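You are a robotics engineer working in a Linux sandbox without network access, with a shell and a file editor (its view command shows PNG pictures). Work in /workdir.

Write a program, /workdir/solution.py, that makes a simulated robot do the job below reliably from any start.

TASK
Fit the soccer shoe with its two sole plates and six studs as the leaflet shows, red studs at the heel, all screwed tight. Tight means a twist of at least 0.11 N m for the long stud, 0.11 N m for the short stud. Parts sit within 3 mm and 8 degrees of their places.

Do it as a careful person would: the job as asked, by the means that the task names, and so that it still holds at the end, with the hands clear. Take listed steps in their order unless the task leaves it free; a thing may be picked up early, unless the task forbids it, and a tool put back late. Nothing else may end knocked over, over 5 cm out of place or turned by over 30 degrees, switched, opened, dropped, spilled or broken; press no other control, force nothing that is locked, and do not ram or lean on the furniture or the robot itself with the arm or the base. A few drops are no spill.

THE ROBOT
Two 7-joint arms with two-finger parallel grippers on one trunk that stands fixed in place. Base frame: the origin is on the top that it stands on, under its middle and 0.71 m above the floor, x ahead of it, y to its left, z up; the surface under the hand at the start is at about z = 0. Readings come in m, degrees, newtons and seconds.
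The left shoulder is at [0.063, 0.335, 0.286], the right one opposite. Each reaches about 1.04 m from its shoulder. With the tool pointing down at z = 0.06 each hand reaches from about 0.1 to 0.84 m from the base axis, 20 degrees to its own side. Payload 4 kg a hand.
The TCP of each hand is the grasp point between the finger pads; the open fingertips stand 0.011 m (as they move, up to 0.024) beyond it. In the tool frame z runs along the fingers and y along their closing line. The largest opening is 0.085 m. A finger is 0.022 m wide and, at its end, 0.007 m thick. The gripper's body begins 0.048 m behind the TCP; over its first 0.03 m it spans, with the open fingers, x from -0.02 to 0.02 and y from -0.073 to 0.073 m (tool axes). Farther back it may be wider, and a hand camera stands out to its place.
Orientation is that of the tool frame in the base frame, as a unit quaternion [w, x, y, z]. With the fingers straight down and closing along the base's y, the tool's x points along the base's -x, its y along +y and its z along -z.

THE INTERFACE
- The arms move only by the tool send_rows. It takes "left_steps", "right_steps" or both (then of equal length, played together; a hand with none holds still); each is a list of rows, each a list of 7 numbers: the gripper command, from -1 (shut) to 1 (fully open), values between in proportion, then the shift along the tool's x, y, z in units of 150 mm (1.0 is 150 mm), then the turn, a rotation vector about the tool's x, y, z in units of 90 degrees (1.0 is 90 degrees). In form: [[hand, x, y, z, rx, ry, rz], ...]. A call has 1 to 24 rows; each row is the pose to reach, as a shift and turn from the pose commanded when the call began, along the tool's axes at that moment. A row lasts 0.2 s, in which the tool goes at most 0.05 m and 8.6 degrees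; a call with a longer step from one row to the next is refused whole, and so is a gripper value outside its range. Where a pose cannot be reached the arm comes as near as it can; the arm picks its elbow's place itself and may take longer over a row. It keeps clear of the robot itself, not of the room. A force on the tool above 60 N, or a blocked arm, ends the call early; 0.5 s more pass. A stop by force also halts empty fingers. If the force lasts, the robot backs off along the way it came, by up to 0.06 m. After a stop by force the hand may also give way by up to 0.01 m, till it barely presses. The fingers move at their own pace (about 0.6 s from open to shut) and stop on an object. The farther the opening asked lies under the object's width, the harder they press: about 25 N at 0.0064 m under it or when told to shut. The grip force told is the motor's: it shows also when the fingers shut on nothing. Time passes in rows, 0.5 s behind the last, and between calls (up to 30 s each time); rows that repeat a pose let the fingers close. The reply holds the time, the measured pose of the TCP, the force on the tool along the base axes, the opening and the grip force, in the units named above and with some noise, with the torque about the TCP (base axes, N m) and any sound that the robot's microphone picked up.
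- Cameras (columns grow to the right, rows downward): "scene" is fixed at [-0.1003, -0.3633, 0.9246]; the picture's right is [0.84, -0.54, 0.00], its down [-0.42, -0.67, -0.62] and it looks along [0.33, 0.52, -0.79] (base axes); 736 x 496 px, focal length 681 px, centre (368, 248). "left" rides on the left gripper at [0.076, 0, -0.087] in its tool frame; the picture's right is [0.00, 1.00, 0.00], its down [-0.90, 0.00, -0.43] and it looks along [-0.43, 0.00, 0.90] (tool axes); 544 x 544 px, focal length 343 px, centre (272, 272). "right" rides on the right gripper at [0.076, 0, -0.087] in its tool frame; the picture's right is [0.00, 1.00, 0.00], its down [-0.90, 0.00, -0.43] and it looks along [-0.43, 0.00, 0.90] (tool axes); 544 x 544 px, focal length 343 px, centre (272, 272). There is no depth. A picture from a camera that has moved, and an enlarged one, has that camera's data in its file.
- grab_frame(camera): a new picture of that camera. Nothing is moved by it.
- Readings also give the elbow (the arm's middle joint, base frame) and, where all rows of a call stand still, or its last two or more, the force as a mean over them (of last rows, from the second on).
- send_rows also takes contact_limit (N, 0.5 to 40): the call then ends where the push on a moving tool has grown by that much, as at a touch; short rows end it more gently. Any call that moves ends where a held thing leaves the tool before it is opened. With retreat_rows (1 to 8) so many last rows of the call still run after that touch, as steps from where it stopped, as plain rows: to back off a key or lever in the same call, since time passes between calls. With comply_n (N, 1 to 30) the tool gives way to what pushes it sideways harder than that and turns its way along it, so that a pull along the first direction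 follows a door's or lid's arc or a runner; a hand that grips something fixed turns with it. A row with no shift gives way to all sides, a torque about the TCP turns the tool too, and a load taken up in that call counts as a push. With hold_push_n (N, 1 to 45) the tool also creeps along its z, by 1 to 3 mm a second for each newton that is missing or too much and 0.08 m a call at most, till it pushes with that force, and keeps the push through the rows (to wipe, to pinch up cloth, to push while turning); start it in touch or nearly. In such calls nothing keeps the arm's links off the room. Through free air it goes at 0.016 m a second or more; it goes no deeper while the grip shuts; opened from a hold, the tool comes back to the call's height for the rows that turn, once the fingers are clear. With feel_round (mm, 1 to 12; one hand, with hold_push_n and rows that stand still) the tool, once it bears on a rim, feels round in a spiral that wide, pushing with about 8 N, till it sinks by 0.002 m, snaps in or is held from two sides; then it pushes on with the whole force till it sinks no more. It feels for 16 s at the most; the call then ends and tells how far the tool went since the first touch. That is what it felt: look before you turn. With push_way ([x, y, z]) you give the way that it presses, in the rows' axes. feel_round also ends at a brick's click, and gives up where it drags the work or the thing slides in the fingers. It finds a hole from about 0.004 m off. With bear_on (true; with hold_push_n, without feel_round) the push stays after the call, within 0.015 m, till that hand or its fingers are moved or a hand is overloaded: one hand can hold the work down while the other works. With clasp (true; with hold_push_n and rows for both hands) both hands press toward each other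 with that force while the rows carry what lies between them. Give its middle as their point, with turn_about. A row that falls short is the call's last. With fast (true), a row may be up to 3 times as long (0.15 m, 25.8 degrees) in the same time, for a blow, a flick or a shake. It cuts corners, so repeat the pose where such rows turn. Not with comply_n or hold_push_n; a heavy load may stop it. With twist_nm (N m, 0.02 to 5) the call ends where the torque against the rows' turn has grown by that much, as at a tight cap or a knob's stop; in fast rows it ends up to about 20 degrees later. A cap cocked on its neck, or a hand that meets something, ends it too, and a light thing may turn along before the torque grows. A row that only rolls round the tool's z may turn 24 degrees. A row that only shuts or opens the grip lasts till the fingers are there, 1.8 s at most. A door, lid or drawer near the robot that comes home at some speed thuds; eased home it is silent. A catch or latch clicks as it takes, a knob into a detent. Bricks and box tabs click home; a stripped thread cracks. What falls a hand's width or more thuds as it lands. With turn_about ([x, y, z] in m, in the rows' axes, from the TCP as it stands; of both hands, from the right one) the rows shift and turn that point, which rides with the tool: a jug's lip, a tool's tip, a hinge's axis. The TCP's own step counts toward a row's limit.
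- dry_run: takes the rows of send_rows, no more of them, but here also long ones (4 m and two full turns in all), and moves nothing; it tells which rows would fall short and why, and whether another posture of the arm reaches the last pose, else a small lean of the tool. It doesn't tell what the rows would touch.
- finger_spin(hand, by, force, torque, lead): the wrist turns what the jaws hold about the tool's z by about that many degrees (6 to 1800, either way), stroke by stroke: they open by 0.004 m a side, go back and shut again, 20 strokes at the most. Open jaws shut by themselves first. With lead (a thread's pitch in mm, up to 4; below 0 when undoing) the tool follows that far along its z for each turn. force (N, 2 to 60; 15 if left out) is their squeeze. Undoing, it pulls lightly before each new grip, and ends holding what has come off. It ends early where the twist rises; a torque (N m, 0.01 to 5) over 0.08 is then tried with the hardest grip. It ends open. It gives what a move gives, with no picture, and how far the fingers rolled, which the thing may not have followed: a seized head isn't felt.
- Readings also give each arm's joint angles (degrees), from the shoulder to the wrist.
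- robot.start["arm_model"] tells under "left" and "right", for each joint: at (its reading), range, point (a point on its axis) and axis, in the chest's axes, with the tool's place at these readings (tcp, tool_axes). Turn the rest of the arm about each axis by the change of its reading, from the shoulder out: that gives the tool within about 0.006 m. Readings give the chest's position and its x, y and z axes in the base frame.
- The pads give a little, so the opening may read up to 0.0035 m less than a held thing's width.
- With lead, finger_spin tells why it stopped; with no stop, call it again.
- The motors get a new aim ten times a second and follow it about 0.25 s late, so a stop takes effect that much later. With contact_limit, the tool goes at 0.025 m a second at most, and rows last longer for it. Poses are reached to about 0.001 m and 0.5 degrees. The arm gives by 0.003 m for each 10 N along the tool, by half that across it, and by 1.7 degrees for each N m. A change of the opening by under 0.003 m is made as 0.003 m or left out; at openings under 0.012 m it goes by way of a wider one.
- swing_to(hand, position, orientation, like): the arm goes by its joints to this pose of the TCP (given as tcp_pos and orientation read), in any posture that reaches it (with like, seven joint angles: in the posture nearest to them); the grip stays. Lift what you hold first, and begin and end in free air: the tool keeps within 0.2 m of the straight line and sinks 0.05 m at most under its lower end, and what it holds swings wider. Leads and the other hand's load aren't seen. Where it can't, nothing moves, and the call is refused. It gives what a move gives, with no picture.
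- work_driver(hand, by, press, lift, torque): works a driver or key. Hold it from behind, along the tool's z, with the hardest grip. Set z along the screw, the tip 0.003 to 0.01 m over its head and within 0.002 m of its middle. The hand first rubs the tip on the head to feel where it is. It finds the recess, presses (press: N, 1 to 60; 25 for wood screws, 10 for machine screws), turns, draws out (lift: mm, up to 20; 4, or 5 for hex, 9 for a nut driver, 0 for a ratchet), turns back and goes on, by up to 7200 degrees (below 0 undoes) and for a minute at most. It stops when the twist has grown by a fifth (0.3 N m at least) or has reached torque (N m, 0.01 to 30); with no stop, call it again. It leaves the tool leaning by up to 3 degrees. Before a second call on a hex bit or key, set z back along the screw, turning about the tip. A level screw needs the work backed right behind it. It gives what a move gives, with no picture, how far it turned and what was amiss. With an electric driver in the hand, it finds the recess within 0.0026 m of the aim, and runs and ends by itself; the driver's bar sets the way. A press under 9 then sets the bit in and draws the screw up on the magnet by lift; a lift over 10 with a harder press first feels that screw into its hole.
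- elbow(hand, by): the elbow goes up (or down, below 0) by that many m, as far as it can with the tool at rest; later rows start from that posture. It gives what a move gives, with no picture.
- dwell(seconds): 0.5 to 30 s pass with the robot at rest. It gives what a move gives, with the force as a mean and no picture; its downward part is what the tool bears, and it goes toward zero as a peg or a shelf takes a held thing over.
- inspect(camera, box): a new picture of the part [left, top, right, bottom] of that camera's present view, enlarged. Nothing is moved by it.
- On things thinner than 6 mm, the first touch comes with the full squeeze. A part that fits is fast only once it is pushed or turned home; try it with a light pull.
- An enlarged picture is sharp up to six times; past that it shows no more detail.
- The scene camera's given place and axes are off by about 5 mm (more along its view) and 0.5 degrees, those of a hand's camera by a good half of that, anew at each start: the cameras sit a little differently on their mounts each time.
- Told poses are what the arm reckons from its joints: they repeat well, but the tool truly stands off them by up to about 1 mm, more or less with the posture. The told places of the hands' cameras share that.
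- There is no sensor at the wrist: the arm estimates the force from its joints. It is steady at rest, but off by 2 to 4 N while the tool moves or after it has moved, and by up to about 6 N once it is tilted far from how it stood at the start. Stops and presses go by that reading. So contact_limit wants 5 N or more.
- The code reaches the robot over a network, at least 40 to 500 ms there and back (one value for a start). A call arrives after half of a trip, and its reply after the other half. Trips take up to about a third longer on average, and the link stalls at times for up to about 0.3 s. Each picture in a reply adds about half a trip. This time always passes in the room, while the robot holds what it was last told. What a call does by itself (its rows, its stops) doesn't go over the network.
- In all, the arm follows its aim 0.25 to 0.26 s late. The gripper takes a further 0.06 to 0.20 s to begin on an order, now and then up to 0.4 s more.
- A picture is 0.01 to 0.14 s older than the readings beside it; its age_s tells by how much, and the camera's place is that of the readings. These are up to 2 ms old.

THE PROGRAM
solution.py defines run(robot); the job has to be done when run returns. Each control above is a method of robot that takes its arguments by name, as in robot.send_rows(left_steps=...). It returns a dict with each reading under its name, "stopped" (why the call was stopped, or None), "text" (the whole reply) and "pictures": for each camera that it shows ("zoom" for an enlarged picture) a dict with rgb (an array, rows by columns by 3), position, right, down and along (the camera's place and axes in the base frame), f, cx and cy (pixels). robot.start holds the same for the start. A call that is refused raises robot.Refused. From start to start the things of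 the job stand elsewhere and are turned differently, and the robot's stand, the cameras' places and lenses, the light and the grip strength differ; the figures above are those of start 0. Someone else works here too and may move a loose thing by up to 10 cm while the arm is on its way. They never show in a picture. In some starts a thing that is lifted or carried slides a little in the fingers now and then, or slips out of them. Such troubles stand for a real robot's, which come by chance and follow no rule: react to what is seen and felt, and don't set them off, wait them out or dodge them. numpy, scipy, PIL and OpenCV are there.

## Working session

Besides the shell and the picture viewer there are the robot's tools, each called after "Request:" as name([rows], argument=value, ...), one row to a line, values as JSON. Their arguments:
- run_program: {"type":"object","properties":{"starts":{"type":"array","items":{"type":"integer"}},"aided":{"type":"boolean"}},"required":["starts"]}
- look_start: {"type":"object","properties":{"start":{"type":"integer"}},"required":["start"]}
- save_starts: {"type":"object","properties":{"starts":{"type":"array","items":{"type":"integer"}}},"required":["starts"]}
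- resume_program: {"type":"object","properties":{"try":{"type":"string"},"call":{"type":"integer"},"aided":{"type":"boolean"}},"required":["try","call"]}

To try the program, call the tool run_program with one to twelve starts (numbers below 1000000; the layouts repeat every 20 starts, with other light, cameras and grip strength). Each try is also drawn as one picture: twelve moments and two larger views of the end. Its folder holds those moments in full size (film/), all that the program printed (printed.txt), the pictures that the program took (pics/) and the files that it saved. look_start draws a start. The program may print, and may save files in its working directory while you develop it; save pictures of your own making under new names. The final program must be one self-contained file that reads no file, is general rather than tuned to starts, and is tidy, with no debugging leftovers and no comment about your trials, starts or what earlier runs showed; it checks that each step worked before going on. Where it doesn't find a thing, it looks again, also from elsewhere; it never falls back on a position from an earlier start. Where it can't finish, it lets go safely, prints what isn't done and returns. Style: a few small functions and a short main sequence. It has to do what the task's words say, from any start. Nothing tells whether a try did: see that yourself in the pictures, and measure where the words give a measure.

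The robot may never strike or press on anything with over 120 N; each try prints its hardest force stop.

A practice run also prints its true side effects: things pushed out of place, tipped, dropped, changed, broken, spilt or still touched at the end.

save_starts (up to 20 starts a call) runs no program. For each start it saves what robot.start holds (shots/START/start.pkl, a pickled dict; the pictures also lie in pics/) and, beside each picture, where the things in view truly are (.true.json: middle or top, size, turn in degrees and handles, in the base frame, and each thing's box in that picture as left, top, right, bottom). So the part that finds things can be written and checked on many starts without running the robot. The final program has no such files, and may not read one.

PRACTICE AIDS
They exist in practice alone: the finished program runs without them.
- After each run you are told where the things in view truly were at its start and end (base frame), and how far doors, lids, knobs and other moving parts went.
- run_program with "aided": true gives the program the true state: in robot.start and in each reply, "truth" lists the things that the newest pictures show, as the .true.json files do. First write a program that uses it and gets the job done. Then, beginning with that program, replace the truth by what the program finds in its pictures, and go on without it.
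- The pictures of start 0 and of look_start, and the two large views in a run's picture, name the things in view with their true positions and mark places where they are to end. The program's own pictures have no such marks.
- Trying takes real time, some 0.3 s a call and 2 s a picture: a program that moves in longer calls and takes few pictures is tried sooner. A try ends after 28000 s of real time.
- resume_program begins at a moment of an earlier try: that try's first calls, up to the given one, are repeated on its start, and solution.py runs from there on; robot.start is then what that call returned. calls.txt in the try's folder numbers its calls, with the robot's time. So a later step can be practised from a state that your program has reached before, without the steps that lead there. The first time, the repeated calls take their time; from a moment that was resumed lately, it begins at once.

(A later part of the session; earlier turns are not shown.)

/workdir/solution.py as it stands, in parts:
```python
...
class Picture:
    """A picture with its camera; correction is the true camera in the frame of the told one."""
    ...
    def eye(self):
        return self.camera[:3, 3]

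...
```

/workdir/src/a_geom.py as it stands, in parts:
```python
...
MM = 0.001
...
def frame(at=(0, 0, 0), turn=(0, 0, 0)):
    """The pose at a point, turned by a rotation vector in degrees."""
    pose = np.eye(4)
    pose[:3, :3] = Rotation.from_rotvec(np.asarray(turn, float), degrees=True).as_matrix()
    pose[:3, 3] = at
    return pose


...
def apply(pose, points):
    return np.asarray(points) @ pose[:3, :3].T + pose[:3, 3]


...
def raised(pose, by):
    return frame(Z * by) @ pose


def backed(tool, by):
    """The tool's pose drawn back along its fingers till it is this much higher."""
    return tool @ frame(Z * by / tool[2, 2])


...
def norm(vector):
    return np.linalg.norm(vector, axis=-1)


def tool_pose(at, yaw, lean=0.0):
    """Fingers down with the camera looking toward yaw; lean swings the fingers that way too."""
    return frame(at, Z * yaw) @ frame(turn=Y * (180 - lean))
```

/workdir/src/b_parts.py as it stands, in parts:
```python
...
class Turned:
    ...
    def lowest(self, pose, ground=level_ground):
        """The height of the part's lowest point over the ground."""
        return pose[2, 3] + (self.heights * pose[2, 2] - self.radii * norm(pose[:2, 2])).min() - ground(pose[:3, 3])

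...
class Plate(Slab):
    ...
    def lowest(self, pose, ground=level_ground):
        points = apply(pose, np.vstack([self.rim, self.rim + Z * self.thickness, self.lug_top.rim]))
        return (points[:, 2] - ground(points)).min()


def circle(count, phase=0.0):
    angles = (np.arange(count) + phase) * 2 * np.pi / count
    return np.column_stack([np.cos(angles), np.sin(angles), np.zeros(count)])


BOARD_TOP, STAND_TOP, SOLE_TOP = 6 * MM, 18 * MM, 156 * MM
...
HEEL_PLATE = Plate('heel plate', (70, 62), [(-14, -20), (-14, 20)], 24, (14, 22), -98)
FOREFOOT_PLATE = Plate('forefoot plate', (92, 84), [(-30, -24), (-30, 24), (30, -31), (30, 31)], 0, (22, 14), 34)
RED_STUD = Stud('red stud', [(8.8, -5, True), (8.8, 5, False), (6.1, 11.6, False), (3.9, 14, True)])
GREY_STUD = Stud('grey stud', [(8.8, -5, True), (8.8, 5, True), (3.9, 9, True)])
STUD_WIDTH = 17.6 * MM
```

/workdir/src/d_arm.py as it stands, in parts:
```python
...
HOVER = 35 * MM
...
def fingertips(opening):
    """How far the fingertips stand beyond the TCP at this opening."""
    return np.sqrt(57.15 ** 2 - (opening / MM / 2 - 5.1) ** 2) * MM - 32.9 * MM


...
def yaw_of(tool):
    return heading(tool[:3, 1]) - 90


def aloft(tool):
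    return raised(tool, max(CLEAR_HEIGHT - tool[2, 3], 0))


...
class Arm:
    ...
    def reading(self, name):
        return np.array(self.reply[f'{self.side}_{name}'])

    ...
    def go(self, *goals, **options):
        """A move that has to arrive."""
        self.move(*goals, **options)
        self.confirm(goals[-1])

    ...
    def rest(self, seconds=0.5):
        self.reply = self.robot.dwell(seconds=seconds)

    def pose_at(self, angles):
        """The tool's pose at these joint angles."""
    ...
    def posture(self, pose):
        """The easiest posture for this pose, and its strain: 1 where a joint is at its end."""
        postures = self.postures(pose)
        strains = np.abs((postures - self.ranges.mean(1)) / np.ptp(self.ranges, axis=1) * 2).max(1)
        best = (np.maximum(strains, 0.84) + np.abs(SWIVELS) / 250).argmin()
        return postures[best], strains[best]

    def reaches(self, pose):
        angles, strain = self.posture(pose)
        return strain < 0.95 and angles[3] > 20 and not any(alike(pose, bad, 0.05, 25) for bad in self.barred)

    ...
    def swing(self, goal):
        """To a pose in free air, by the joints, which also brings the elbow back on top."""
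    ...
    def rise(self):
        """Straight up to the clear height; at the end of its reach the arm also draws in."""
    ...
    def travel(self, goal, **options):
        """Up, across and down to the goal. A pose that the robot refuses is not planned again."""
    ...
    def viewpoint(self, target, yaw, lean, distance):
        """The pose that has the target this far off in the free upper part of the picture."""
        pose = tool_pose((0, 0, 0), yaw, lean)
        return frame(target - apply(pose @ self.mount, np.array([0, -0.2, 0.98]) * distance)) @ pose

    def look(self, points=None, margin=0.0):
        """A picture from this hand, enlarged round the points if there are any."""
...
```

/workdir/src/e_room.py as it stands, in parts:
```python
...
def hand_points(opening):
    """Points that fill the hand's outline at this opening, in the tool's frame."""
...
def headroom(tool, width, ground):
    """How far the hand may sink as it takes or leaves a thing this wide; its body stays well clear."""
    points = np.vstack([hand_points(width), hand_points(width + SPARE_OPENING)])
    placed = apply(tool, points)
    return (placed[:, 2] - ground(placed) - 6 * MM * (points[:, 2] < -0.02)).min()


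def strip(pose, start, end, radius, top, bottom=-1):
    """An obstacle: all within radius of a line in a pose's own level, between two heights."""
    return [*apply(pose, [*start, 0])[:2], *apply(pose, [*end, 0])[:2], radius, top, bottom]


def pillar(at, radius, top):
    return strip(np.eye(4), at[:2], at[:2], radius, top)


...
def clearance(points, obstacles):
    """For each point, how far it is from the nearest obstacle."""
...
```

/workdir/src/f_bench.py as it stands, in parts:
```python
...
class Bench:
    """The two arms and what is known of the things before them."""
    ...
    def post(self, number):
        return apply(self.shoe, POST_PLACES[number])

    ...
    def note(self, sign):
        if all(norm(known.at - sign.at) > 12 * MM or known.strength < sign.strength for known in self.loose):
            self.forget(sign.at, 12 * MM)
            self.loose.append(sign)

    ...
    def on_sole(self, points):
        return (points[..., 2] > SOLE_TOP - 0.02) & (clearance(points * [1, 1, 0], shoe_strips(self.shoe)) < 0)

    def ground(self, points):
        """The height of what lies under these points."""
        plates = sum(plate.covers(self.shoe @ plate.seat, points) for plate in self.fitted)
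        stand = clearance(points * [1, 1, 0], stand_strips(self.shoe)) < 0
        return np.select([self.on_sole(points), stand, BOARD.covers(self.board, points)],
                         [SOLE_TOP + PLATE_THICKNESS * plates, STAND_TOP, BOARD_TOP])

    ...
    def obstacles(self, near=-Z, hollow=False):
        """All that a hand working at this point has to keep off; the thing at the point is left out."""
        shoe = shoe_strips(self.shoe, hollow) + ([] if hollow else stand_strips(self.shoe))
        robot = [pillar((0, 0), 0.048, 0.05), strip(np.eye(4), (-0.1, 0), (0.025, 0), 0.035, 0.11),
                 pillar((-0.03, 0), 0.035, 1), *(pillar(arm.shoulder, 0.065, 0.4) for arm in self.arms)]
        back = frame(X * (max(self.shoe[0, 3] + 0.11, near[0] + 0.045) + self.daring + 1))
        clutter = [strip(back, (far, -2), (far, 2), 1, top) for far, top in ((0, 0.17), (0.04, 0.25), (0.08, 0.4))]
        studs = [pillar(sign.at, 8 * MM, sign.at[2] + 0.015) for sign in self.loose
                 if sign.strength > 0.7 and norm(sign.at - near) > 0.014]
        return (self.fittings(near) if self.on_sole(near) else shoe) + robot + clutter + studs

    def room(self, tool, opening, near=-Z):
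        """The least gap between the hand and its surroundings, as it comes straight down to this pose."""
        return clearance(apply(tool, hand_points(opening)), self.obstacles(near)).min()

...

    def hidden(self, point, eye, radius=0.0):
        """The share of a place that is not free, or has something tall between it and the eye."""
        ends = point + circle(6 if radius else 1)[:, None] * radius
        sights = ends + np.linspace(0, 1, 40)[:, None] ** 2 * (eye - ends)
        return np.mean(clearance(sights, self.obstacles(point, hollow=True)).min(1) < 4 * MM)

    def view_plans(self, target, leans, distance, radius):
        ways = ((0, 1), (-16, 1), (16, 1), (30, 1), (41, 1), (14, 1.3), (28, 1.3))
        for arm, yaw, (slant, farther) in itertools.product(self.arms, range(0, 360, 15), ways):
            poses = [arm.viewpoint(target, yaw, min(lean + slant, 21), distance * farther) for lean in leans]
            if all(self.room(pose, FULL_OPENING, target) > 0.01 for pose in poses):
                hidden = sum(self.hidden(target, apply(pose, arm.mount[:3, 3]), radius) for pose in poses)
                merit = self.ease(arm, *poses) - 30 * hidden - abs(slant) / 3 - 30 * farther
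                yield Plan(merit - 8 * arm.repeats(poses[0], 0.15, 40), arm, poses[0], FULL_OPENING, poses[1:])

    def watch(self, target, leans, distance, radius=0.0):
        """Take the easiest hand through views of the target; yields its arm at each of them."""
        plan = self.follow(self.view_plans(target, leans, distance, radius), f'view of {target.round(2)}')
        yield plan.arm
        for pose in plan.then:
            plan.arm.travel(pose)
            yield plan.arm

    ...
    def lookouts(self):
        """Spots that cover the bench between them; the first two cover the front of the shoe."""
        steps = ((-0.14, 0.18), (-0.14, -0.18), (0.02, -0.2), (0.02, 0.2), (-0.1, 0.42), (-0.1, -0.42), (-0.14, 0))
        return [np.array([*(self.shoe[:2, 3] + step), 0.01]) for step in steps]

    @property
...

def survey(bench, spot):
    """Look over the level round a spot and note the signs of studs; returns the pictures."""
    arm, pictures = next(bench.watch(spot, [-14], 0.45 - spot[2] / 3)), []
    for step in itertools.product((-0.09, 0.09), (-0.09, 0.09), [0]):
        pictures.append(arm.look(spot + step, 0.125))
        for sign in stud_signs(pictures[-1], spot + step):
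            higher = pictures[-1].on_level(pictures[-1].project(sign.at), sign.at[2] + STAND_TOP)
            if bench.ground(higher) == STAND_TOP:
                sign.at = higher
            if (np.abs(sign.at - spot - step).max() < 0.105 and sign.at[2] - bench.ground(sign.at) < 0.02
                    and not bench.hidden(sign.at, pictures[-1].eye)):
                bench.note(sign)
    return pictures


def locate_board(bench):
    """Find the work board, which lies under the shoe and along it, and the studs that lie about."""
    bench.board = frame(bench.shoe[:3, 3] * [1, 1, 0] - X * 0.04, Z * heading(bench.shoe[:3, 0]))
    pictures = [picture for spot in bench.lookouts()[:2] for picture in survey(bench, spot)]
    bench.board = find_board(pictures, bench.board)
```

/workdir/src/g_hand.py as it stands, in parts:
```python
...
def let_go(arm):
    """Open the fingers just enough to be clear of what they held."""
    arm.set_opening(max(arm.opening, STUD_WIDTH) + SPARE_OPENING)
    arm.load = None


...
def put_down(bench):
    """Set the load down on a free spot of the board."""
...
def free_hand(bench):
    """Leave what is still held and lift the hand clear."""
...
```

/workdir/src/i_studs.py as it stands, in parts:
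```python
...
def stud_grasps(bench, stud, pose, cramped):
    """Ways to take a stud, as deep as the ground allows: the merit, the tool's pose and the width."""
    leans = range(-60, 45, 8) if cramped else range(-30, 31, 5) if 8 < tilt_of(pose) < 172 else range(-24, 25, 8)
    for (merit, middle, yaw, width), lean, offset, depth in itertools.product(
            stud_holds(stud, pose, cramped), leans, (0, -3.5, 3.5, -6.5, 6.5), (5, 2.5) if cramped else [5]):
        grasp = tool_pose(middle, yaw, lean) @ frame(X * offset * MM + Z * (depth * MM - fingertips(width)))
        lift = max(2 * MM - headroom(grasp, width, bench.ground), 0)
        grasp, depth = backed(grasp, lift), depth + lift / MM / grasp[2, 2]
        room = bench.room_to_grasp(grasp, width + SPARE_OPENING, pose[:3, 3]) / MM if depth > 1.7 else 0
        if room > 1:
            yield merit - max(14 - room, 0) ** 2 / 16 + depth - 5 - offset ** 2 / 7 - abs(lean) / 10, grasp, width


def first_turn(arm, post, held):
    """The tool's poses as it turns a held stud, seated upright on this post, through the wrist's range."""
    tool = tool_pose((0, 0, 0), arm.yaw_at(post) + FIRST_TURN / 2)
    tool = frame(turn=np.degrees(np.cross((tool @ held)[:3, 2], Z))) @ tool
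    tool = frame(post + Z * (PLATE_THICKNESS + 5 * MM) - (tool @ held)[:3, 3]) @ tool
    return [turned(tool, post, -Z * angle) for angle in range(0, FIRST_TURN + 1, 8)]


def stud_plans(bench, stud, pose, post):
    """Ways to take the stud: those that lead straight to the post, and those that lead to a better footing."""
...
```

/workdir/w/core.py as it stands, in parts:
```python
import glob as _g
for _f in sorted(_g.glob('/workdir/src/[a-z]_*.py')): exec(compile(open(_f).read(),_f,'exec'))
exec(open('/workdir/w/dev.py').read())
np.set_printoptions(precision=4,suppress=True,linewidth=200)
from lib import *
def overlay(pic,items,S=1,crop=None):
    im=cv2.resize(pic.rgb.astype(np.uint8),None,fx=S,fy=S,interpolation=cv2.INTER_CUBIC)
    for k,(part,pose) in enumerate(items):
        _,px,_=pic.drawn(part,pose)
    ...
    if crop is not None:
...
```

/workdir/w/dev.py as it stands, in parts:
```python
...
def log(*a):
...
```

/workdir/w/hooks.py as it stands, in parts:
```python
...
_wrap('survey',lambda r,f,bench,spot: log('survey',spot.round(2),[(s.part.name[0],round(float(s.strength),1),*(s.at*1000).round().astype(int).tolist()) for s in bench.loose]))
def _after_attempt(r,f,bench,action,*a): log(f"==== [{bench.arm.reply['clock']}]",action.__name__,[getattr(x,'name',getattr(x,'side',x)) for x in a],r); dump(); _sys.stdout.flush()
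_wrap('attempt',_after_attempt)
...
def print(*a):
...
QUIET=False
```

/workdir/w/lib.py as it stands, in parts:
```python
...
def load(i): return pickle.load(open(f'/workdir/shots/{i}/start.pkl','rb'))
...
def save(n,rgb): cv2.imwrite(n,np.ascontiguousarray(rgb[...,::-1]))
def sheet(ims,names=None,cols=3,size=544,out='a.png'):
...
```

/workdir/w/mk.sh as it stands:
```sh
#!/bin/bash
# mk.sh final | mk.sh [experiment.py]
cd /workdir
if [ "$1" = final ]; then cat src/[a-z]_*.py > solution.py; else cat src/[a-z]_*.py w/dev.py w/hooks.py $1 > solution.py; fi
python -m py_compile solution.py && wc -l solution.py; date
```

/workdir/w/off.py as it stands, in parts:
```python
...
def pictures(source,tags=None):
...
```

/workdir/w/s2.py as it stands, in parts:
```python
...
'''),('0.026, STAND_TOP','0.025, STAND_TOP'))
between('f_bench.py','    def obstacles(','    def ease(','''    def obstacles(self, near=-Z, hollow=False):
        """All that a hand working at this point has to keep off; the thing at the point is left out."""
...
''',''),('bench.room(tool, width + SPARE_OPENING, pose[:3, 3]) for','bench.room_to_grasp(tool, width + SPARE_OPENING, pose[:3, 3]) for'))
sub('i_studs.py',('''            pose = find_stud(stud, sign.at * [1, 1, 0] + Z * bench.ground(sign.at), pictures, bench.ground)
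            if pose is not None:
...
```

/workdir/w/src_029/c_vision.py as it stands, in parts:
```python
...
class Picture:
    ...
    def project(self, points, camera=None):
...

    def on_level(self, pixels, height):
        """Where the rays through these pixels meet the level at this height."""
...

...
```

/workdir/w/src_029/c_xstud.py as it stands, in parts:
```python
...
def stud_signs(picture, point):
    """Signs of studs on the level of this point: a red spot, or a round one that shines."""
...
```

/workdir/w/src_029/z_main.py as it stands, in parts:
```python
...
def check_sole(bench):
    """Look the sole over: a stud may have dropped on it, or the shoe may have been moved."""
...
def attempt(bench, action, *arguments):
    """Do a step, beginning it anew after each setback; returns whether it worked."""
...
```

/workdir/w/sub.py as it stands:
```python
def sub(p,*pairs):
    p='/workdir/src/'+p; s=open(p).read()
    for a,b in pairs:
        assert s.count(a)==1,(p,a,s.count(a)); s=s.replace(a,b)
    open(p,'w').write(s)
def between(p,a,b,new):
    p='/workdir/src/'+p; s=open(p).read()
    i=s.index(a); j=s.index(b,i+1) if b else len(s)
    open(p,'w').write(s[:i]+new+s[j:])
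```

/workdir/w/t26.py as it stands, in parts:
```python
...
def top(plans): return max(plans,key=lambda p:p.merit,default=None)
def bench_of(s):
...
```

```bash
cd /workdir/w; ls -la ../runs/030_start*/tape.pkl; cat > t37.py <<'E'
from off import *
import sys
ims=[];names=[]
for run,at,after in (('030_start1',[-0.024,0.075,0.008],225),('030_start2',[0.323,0.01,0.026],250),('030_start5',[0.12,-0.34,0.007],745),('030_start13',[0.354,0.277,0.026],215)):
    try: P=[p for p in pictures(run,['survey']) if p.e['call']>after]
    except Exception as e: print(run,e); continue
    S=[p for p in P if np.all((p.project(at)>20)&(p.project(at)<p.rgb.shape[0]-20))]
    U=[]
    for p in S:
        if all(norm(p.eye-q.eye)>0.05 for q in U): U.append(p)
    for p in U[:3]:
        im=(255*(p.rgb/255)**0.7).astype(np.uint8); cv2.circle(im,tuple(np.int32(p.project(at)).tolist()),40,(0,255,0),1); ims.append(im); names.append(f"{run[4:]} {p.e['call']}")
sheet(ims,names,cols=4,size=400)
E
python t37.py
```

```text
-rw-r--r-- 1 agent agent  61633199 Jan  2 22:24 ../runs/030_start1/tape.pkl
-rw-r--r-- 1 agent agent  53839865 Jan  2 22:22 ../runs/030_start13/tape.pkl
-rw-r--r-- 1 agent agent  61957150 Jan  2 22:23 ../runs/030_start2/tape.pkl
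-rw-r--r-- 1 agent agent 124777785 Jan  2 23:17 ../runs/030_start5/tape.pkl
```

View /workdir/w/a.png

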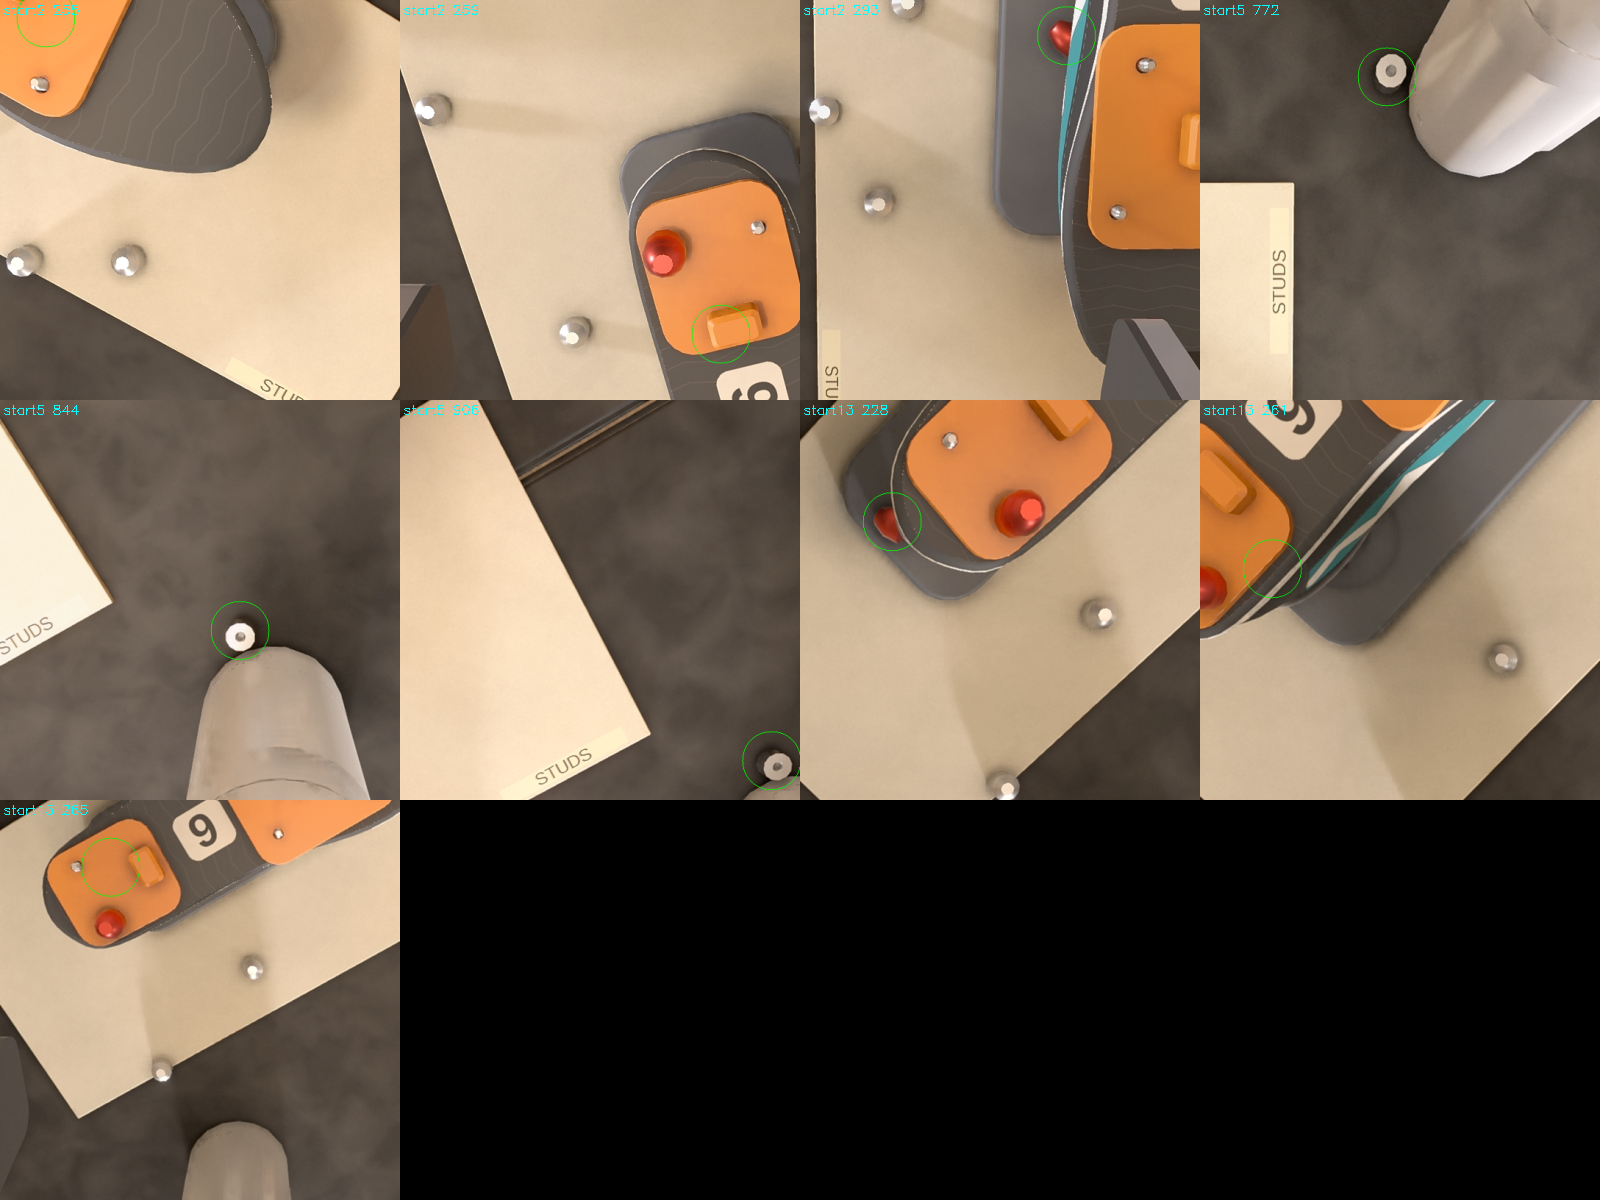

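```bash
cd /workdir/w; ls -l --time-style=full-iso ../runs/020_start*/{solution.py,printed.txt} | awk '{print $7,$9}' | cut -c1-8,19- | paste - - | head -12; cat > t38.py <<'E'
from off import *
ims=[]
for s in (0,5,13,8):
    c=load(s)['pictures']['scene']; p=Picture(c,np.eye(4)); im=cv2.resize(c['rgb'],None,fx=1.5,fy=1.5)
    def ring(at,r,z,col):
        u=(p.project(np.array([*at,z])+circle(30)*r)+.5)*1.5; cv2.polylines(im,[np.int32(u)],True,col,1,cv2.LINE_AA)
    for z in (0,0.1,0.17,0.24): 
        ring((0.063,0.335),0.048,z,(0,255,0)); ring((0.063,0.335),0.065,z,(255,0,0))
    ring((0,0),0.048,0,(0,255,0)); ring((0,0),0.048,0.05,(0,255,0)); ring((-0.03,0),0.035,0.2,(0,255,255)); ring((-0.03,0),0.035,0.4,(0,255,255))
    ims.append(im[100:744,0:480])
save('a.png',np.hstack(ims))
E
python t38.py
```

```text
04:48:23 ../runs/020_start1/printed.txt	03:53:07 ../runs/020_start1/solution.py
04:52:14 ../runs/020_start12/printed.txt	03:53:09 ../runs/020_start12/solution.py
04:46:37 ../runs/020_start14/printed.txt	03:53:07 ../runs/020_start14/solution.py
03:57:31 ../runs/020_start15/printed.txt	03:52:52 ../runs/020_start15/solution.py
04:48:11 ../runs/020_start16/printed.txt	03:52:51 ../runs/020_start16/solution.py
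04:54:07 ../runs/020_start18/printed.txt	03:52:51 ../runs/020_start18/solution.py
04:44:52 ../runs/020_start3/printed.txt	03:52:34 ../runs/020_start3/solution.py
04:00:24 ../runs/020_start4/printed.txt	03:52:33 ../runs/020_start4/solution.py
04:45:05 ../runs/020_start6/printed.txt	03:52:51 ../runs/020_start6/solution.py
04:54:08 ../runs/020_start7/printed.txt	03:52:34 ../runs/020_start7/solution.py
03:57:22 ../runs/020_start8/printed.txt	03:52:33 ../runs/020_start8/solution.py
04:47:15 ../runs/020_start9/printed.txt	03:53:09 ../runs/020_start9/solution.py
```

View /workdir/w/a.png

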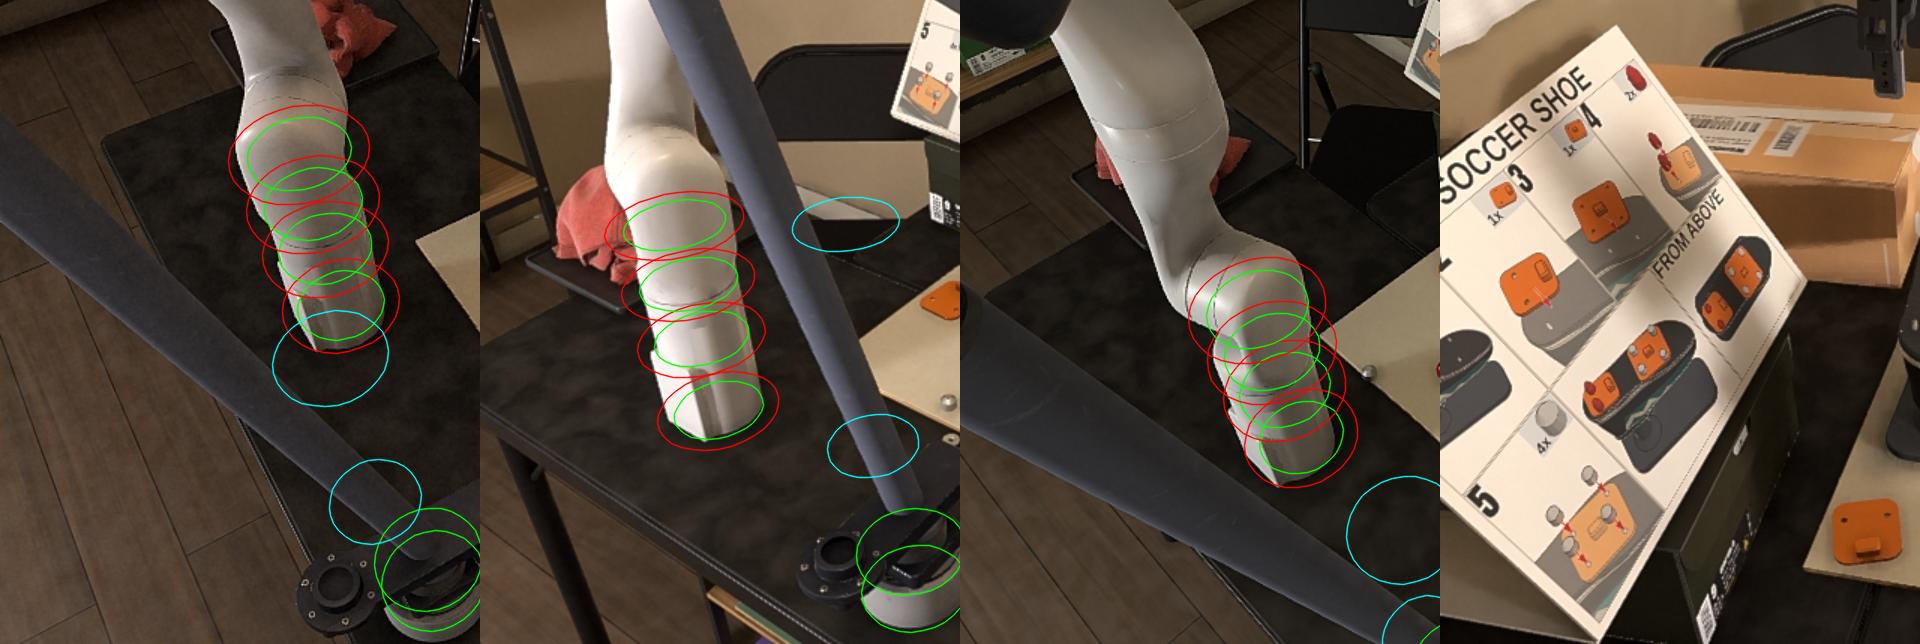

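```bash
cd /workdir/w; cat > s3.py <<'E'
from sub import *
sub('f_bench.py',
('''        robot = [pillar((0, 0), 0.048, 0.05), strip(np.eye(4), (-0.1, 0), (0.025, 0), 0.035, 0.11),
                 pillar((-0.03, 0), 0.035, 1), *(pillar(arm.shoulder, 0.065, 0.4) for arm in self.arms)]
''','''        robot = [pillar((0, 0), 0.048, 0.05), strip(np.eye(4), (-0.1, 0), (0.025, 0), 0.035, 0.11),
                 pillar((-0.03, 0), 0.035, 1)]
        for foot in (frame(arm.shoulder) for arm in self.arms):
            robot += [strip(foot, (-0.025, 0), (0, 0), 0.05, 0.4),
                      strip(foot, (0, 0), (0, 0), 0.065, 0.4, 0.2 if hollow else -1)]
'''),
('def hidden(self, point, eye, radius=0.0):','def hidden(self, point, eye, radius=0.0, margin=4 * MM):'),
('.min(1) < 4 * MM)','.min(1) < margin)'),
('''        ways = ((0, 1), (-16, 1), (16, 1), (30, 1), (41, 1), (14, 1.3), (28, 1.3))
''','''        ways = ((0, 1), (-16, 1), (16, 1), (30, 1), (14, 1.3), (28, 1.3), (43, 1), (43, 0.75), (56, 0.75))
'''),
('''            poses = [arm.viewpoint(target, yaw, min(lean + slant, 21), distance * farther) for lean in leans]
''','''            poses = [arm.viewpoint(target, yaw, min(lean + slant, max(21, slant - 10)), distance * farther)
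                     for lean in leans]
'''),
('- abs(slant) / 3 - 30 * farther','- abs(slant) / 3 - 30 * abs(farther - 1)'),
('''        """Spots that cover the bench between them; the first two cover the front of the shoe."""
        steps = ((-0.14, 0.18), (-0.14, -0.18), (0.02, -0.2), (0.02, 0.2), (-0.1, 0.42), (-0.1, -0.42), (-0.14, 0))
        return [np.array([*(self.shoe[:2, 3] + step), 0.01]) for step in steps]
''','''        """Spots that cover the bench: before the shoe, beside it, under it, far out and round the robot's feet."""
        steps = ((-0.14, 0.18), (-0.14, -0.18), (0.02, -0.2), (0.02, 0.2), (-0.14, 0), (-0.02, 0.02), (0, 0.13),
                 (0, -0.11), (-0.1, 0.42), (-0.1, -0.42))
        spots = [*(self.shoe[:2, 3] + steps), *((0.03, side) for side in (0.16, -0.16, 0.48, -0.48))]
        return [np.array([*spot, 0.01]) for spot in spots]
'''))
between('f_bench.py','def survey(','def locate_board','''def weigh_sign(bench, sign, picture):
    """Note a sign that lies on the ground; one that the shoe or the robot may half hide counts for little."""
    higher = picture.on_level(picture.project(sign.at), sign.at[2] + STAND_TOP)
    if bench.ground(higher) == STAND_TOP:
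        sign.at = higher
    if bench.hidden(sign.at, picture.eye):
        sign.strength /= 5
        if bench.on_sole(sign.at) or bench.hidden(sign.at, picture.eye, margin=-12 * MM):
            return
    if sign.at[2] - bench.ground(sign.at) < 0.02:
        bench.note(sign)


def survey(bench, spot):
    """Look over the level round a spot and note the signs of studs; returns the pictures."""
    arm, pictures = next(bench.watch(spot, [-14], 0.45 - spot[2] / 3)), []
    for step in itertools.product((-0.09, 0.09), (-0.09, 0.09), [0]):
        pictures.append(arm.look(spot + step, 0.125))
        for sign in stud_signs(pictures[-1], spot + step):
            if np.abs(sign.at - spot - step).max() < 0.105:
                weigh_sign(bench, sign, pictures[-1])
    return pictures


''')
sub('i_studs.py',('range(-60, 45, 8) if cramped','range(-68, 53, 8) if cramped'))
E
python s3.py; cat > t39.py <<'E'
from t35 import *
for s in (2,13,6):
    b=bench_of(s); b.fitted=[HEEL_PLATE,FOREFOOT_PLATE]
    for spot in b.lookouts():
        v=top(b.view_plans(spot,[-14],0.45,0)); print(s,spot[:2].round(2),v and (round(v.merit),v.arm.side,round(yaw_of(v.pose)),round(lean(v.pose)),v.pose[:3,3].round(2).tolist()))
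for s,stud,at,tilt,way in ((1,RED_STUD,[-0.024,0.075,0],90,52),(2,RED_STUD,[0.323,0.01,0],90,-126),(5,GREY_STUD,[0.12,-0.34,0],180,0),(13,RED_STUD,[0.354,0.277,0],90,96)):
  for extra in (0,90):
    b=bench_of(s); b.fitted=[HEEL_PLATE,FOREFOOT_PLATE]
    pose=frame(at,Z*(way+extra))@frame(turn=X*tilt); pose=raised(pose,-stud.lowest(pose,b.ground))
    v=top(b.view_plans(pose[:3,3],(-31,3),0.35,0)); t=time.time(); p=top(stud_plans(b,stud,pose,b.post(0)))
    print(s,v and (round(v.merit),round(lean(v.pose))),p and (round(p.merit,0),p.arm.side,round(yaw_of(p.pose)),round(lean(p.pose))),round(time.time()-t))
E
python t39.py
```

```text
2 [0.2  0.18] (1, 'left', 60, -14, [0.23, 0.23, 0.36])
2 [ 0.2  -0.18] (1, 'left', 60, -14, [0.23, -0.13, 0.36])
2 [ 0.36 -0.2 ] (1, 'left', 90, -14, [0.36, -0.15, 0.36])
2 [0.36 0.2 ] (2, 'left', -255, -14, [0.35, 0.25, 0.36])
2 [0.2 0. ] (2, 'left', 60, -14, [0.23, 0.05, 0.36])
2 [0.32 0.02] (-8, 'left', -15, 16, [0.2, 0.05, 0.34])
2 [0.34 0.13] (-10, 'left', -90, 16, [0.34, 0.26, 0.34])
2 [ 0.34 -0.11] (-9, 'left', 15, 16, [0.22, -0.14, 0.34])
2 [0.24 0.42] (1, 'left', -180, -14, [0.19, 0.42, 0.36])
2 [ 0.24 -0.42] (-3, 'right', -195, -14, [0.19, -0.41, 0.36])
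2 [0.03 0.16] (1, 'left', 15, -14, [0.08, 0.17, 0.36])
2 [ 0.03 -0.16] (1, 'left', 45, -14, [0.07, -0.12, 0.36])
2 [0.03 0.48] (-1, 'left', -255, -14, [0.02, 0.53, 0.36])
2 [ 0.03 -0.48] (-4, 'right', -105, -14, [0.02, -0.53, 0.36])
13 [0.2  0.33] (0, 'left', -90, -14, [0.2, 0.28, 0.36])
13 [ 0.2  -0.03] (1, 'left', -210, -14, [0.16, -0.0, 0.36])
13 [ 0.36 -0.05] (1, 'left', -195, -14, [0.31, -0.04, 0.36])
13 [0.36 0.35] (1, 'left', -120, -14, [0.34, 0.3, 0.36])
13 [0.2  0.15] (1, 'left', -195, -14, [0.15, 0.16, 0.36])
13 [0.32 0.17] (-11, 'left', 30, 16, [0.21, 0.11, 0.34])
13 [0.34 0.28] (-8, 'left', -30, 16, [0.23, 0.34, 0.34])
13 [0.34 0.04] (-11, 'left', 15, 16, [0.22, 0.01, 0.34])
13 [0.24 0.57] (1, 'left', -75, -14, [0.26, 0.52, 0.36])
13 [ 0.24 -0.27] (1, 'left', -225, -14, [0.2, -0.23, 0.36])
13 [0.03 0.16] (0, 'left', 90, -14, [0.03, 0.21, 0.36])
13 [ 0.03 -0.16] (0, 'left', 75, -14, [0.04, -0.11, 0.36])
13 [0.03 0.48] (0, 'left', 15, -14, [0.08, 0.49, 0.36])
13 [ 0.03 -0.48] (-4, 'right', -105, -14, [0.02, -0.53, 0.36])
6 [0.15 0.13] (1, 'left', 75, -14, [0.17, 0.18, 0.36])
6 [ 0.15 -0.23] (1, 'left', 60, -14, [0.18, -0.18, 0.36])
6 [ 0.31 -0.25] (1, 'left', 90, -14, [0.31, -0.2, 0.36])
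6 [0.31 0.15] (2, 'left', 90, -14, [0.31, 0.2, 0.36])
6 [ 0.15 -0.05] (2, 'left', 45, -14, [0.19, -0.01, 0.36])
6 [ 0.27 -0.03] (-8, 'left', -15, 16, [0.15, 0.0, 0.34])
6 [0.29 0.08] (-9, 'left', -30, 16, [0.18, 0.14, 0.34])
6 [ 0.29 -0.16] (-10, 'left', 15, 16, [0.17, -0.19, 0.34])
6 [0.19 0.37] (0, 'left', 90, -14, [0.19, 0.42, 0.36])
6 [ 0.19 -0.47] (-2, 'right', -240, -14, [0.17, -0.42, 0.36])
6 [0.03 0.16] (1, 'left', 15, -14, [0.08, 0.17, 0.36])
6 [ 0.03 -0.16] (1, 'left', 45, -14, [0.07, -0.12, 0.36])
6 [0.03 0.48] (-1, 'left', -255, -14, [0.02, 0.53, 0.36])
6 [ 0.03 -0.48] (-3, 'right', -15, -14, [0.08, -0.49, 0.36])
1 (-7, -15) (np.float64(-30.0), 'right', -62, 20) 8
1 (-7, -15) (np.float64(-20.0), 'right', -128, 25) 0
2 (-44, 12) None 4
2 (-44, 12) None 4
5 (-20, 12) None 10
5 (-20, 12) None 10
13 (-26, 25) (np.float64(-38.0), 'left', -264, -68) 4
13 (-26, 25) (np.float64(-27.0), 'left', -264, -68) 4
```

```bash
cd /workdir/w; cat > t40.py <<'E'
from t35 import *
s,stud,at,tilt,way=2,RED_STUD,[0.323,0.01,0],90,-126
b=bench_of(s); b.fitted=[HEEL_PLATE,FOREFOOT_PLATE]
pose=frame(at,Z*way)@frame(turn=X*tilt); pose=raised(pose,-stud.lowest(pose,b.ground))
for yaw in (-36,-12,0,24,180,168,144):
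  for ln in ((44,48,52) if abs(yaw)<90 else (-60,-68)):
    best=[]
    for off in (0,-3.5,3.5,-6.5,6.5):
        g=tool_pose(pose[:3,3],yaw,ln)@frame(X*off*MM+Z*(2.5*MM-fingertips(STUD_WIDTH)))
        h=headroom(g,STUD_WIDTH,b.ground); pts=apply(g,hand_points(0.0276)); c=clearance(pts,b.obstacles(pose[:3,3],True))
        best.append((min(h-2*MM,c.min()-MM),off,round(h*1000,1),round(c.min()*1000,1),(hand_points(0.0276)[c.argmin()]*1000).round().tolist(),round(b.room(backed(g,HOVER),0.0276,pose[:3,3])*1000),[a.reaches(g) and a.reaches(aloft(g)) for a in b.arms]))
    print(yaw,ln,max(best)[1:])
E
python t40.py | sed 's/np.float64//g; s/np.//g'
```

```text
-36 44 (6.5, (-5.2), (-26.4), [-20.0, 67.0, -55.0], -11, [False_, True])
-36 48 (6.5, (-5.9), (-22.9), [-20.0, 67.0, -55.0], -7, [False_, True])
-36 52 (6.5, (-6.5), (-19.5), [-20.0, 67.0, -55.0], -2, [False_, True])
-12 44 (6.5, (-5.2), (-4.5), [-20.0, 60.0, -36.0], 2, [False_, True])
-12 48 (3.5, (-3.6), (-3.1), [-20.0, 60.0, -36.0], 5, [False_, True])
-12 52 (0, (-1.4), (-2.5), [-14.0, 24.0, -18.0], 4, [True, True])
0 44 (3.5, (-3.1), (-1.7), [-14.0, 14.0, -18.0], -4, [True, True])
0 48 (0, (-1.0), (-1.6), [-14.0, 14.0, -18.0], -15, [True, True])
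0 52 (-3.5, (1.4), (-1.2), [-14.0, 14.0, -18.0], -26, [True, True])
24 44 (6.5, (-21.2), (-17.1), [-20.0, -67.0, -64.0], -16, [True, False_])
24 48 (6.5, (-5.9), (-12.7), [-20.0, -67.0, -64.0], -12, [True, False_])
24 52 (6.5, (-6.5), (-8.6), [-20.0, -67.0, -64.0], -7, [True, False_])
180 -60 (6.5, (3.7), (-8.8), [-48.0, 0.0, -334.0], -26, [False_, False_])
180 -68 (6.5, (3.7), (-22.6), [-44.0, 18.0, -334.0], -26, [False_, False_])
168 -60 (3.5, (1.1), (-2.0), [14.0, -34.0, -18.0], 0, [True, False_])
168 -68 (3.5, (0.9), (2.0), [14.0, -34.0, -18.0], 2, [True, False_])
144 -60 (-6.5, (-7.6), (-13.4), [20.0, -67.0, -55.0], 4, [False_, True])
144 -68 (-3.5, (-5.6), (-9.2), [20.0, -67.0, -55.0], -3, [False_, True])
```

```bash
cd /workdir/w; sed -i 's/(0, 0), 0.05, 0.4),/(0, 0), 0.047, 0.4),/' ../src/f_bench.py; cat > e10.py <<'E'

OTHERS=[]; LOST=[]
_note=Bench.note
def note(self,sign):
    if sign.part in (RED_STUD,GREY_STUD) and any(norm((sign.at-o)[:2])<0.016 for o in OTHERS): sign.part=Marker
    _note(self,sign)
class Marker: name='other'
Bench.note=note
class Lost(Exception): pass
_ls=locate_stud
def locate_stud(bench,stud):
    try: return _ls(bench,stud)
    except Setback as e:
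        if 'was found' in str(e): raise Lost()
        if 'no view' in str(e): log('NOVIEW')
        raise
def _run(robot):
    global catch_thread
    bench=Bench(robot); attempt(bench,locate_shoe); attempt(bench,locate_board)
    for plate in (HEEL_PLATE,FOREFOOT_PLATE):
        if not attempt(bench,fit_plate,plate): return
    rng=np.random.default_rng(int(abs(robot.start['pictures']['scene']['rgb'].sum()))+SEED)
    for stud in (RED_STUD,GREY_STUD)[::rng.choice([1,-1])]:
        first=max((s for s in bench.loose if s.part is stud),key=lambda s:s.strength)
        for s in bench.loose:
            if s is not first and s.part is stud and s.strength>0.55: OTHERS.append(s.at); s.part=Marker
        for k in range(DROPS+1):
            def catch_thread(bench,number):
                arm=bench.arm
                if k==DROPS: put_down(bench); return
                goal=raised(first_turn(arm,bench.post(number),arm.load.held)[0],32*MM); u=rng.random()
                if u<0.3: arm.go(raised(arm.pose,rng.uniform(0.03,max(0.25-arm.pose[2,3],0.031))))
                elif u<0.85:
                    arm.rise(); share=rng.uniform(0,1)
                    arm.swing(aloft(arm.pose_at(arm.reading('joint angles')*(1-share)+arm.posture(aloft(goal))[0]*share)))
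                else: arm.travel(goal); arm.go(goal@frame(X*rng.uniform(-4,4)*MM))
                let_go(arm); arm.rest(3); log('DROP',(arm.pose[:3,3]*1000).round())
            try:
                if k: attempt(bench,lambda b:(free_hand(b),check_sole(b)))
                ok=attempt(bench,start_stud,stud,int(rng.integers(2)) if stud is RED_STUD else int(rng.integers(2,6)))
            except Lost: ok=False
            if not ok: print('FAILED',stud.name,k); break
        else: print('OK',stud.name)
        if not attempt(bench,free_hand): return
SEED=1; DROPS=3; QUIET=True
E
sed -i 's/action.__name__,/getattr(action,"__name__",""),/' hooks.py; ./mk.sh w/e10.py
```

```text
1857 solution.py
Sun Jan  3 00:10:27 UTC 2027
```

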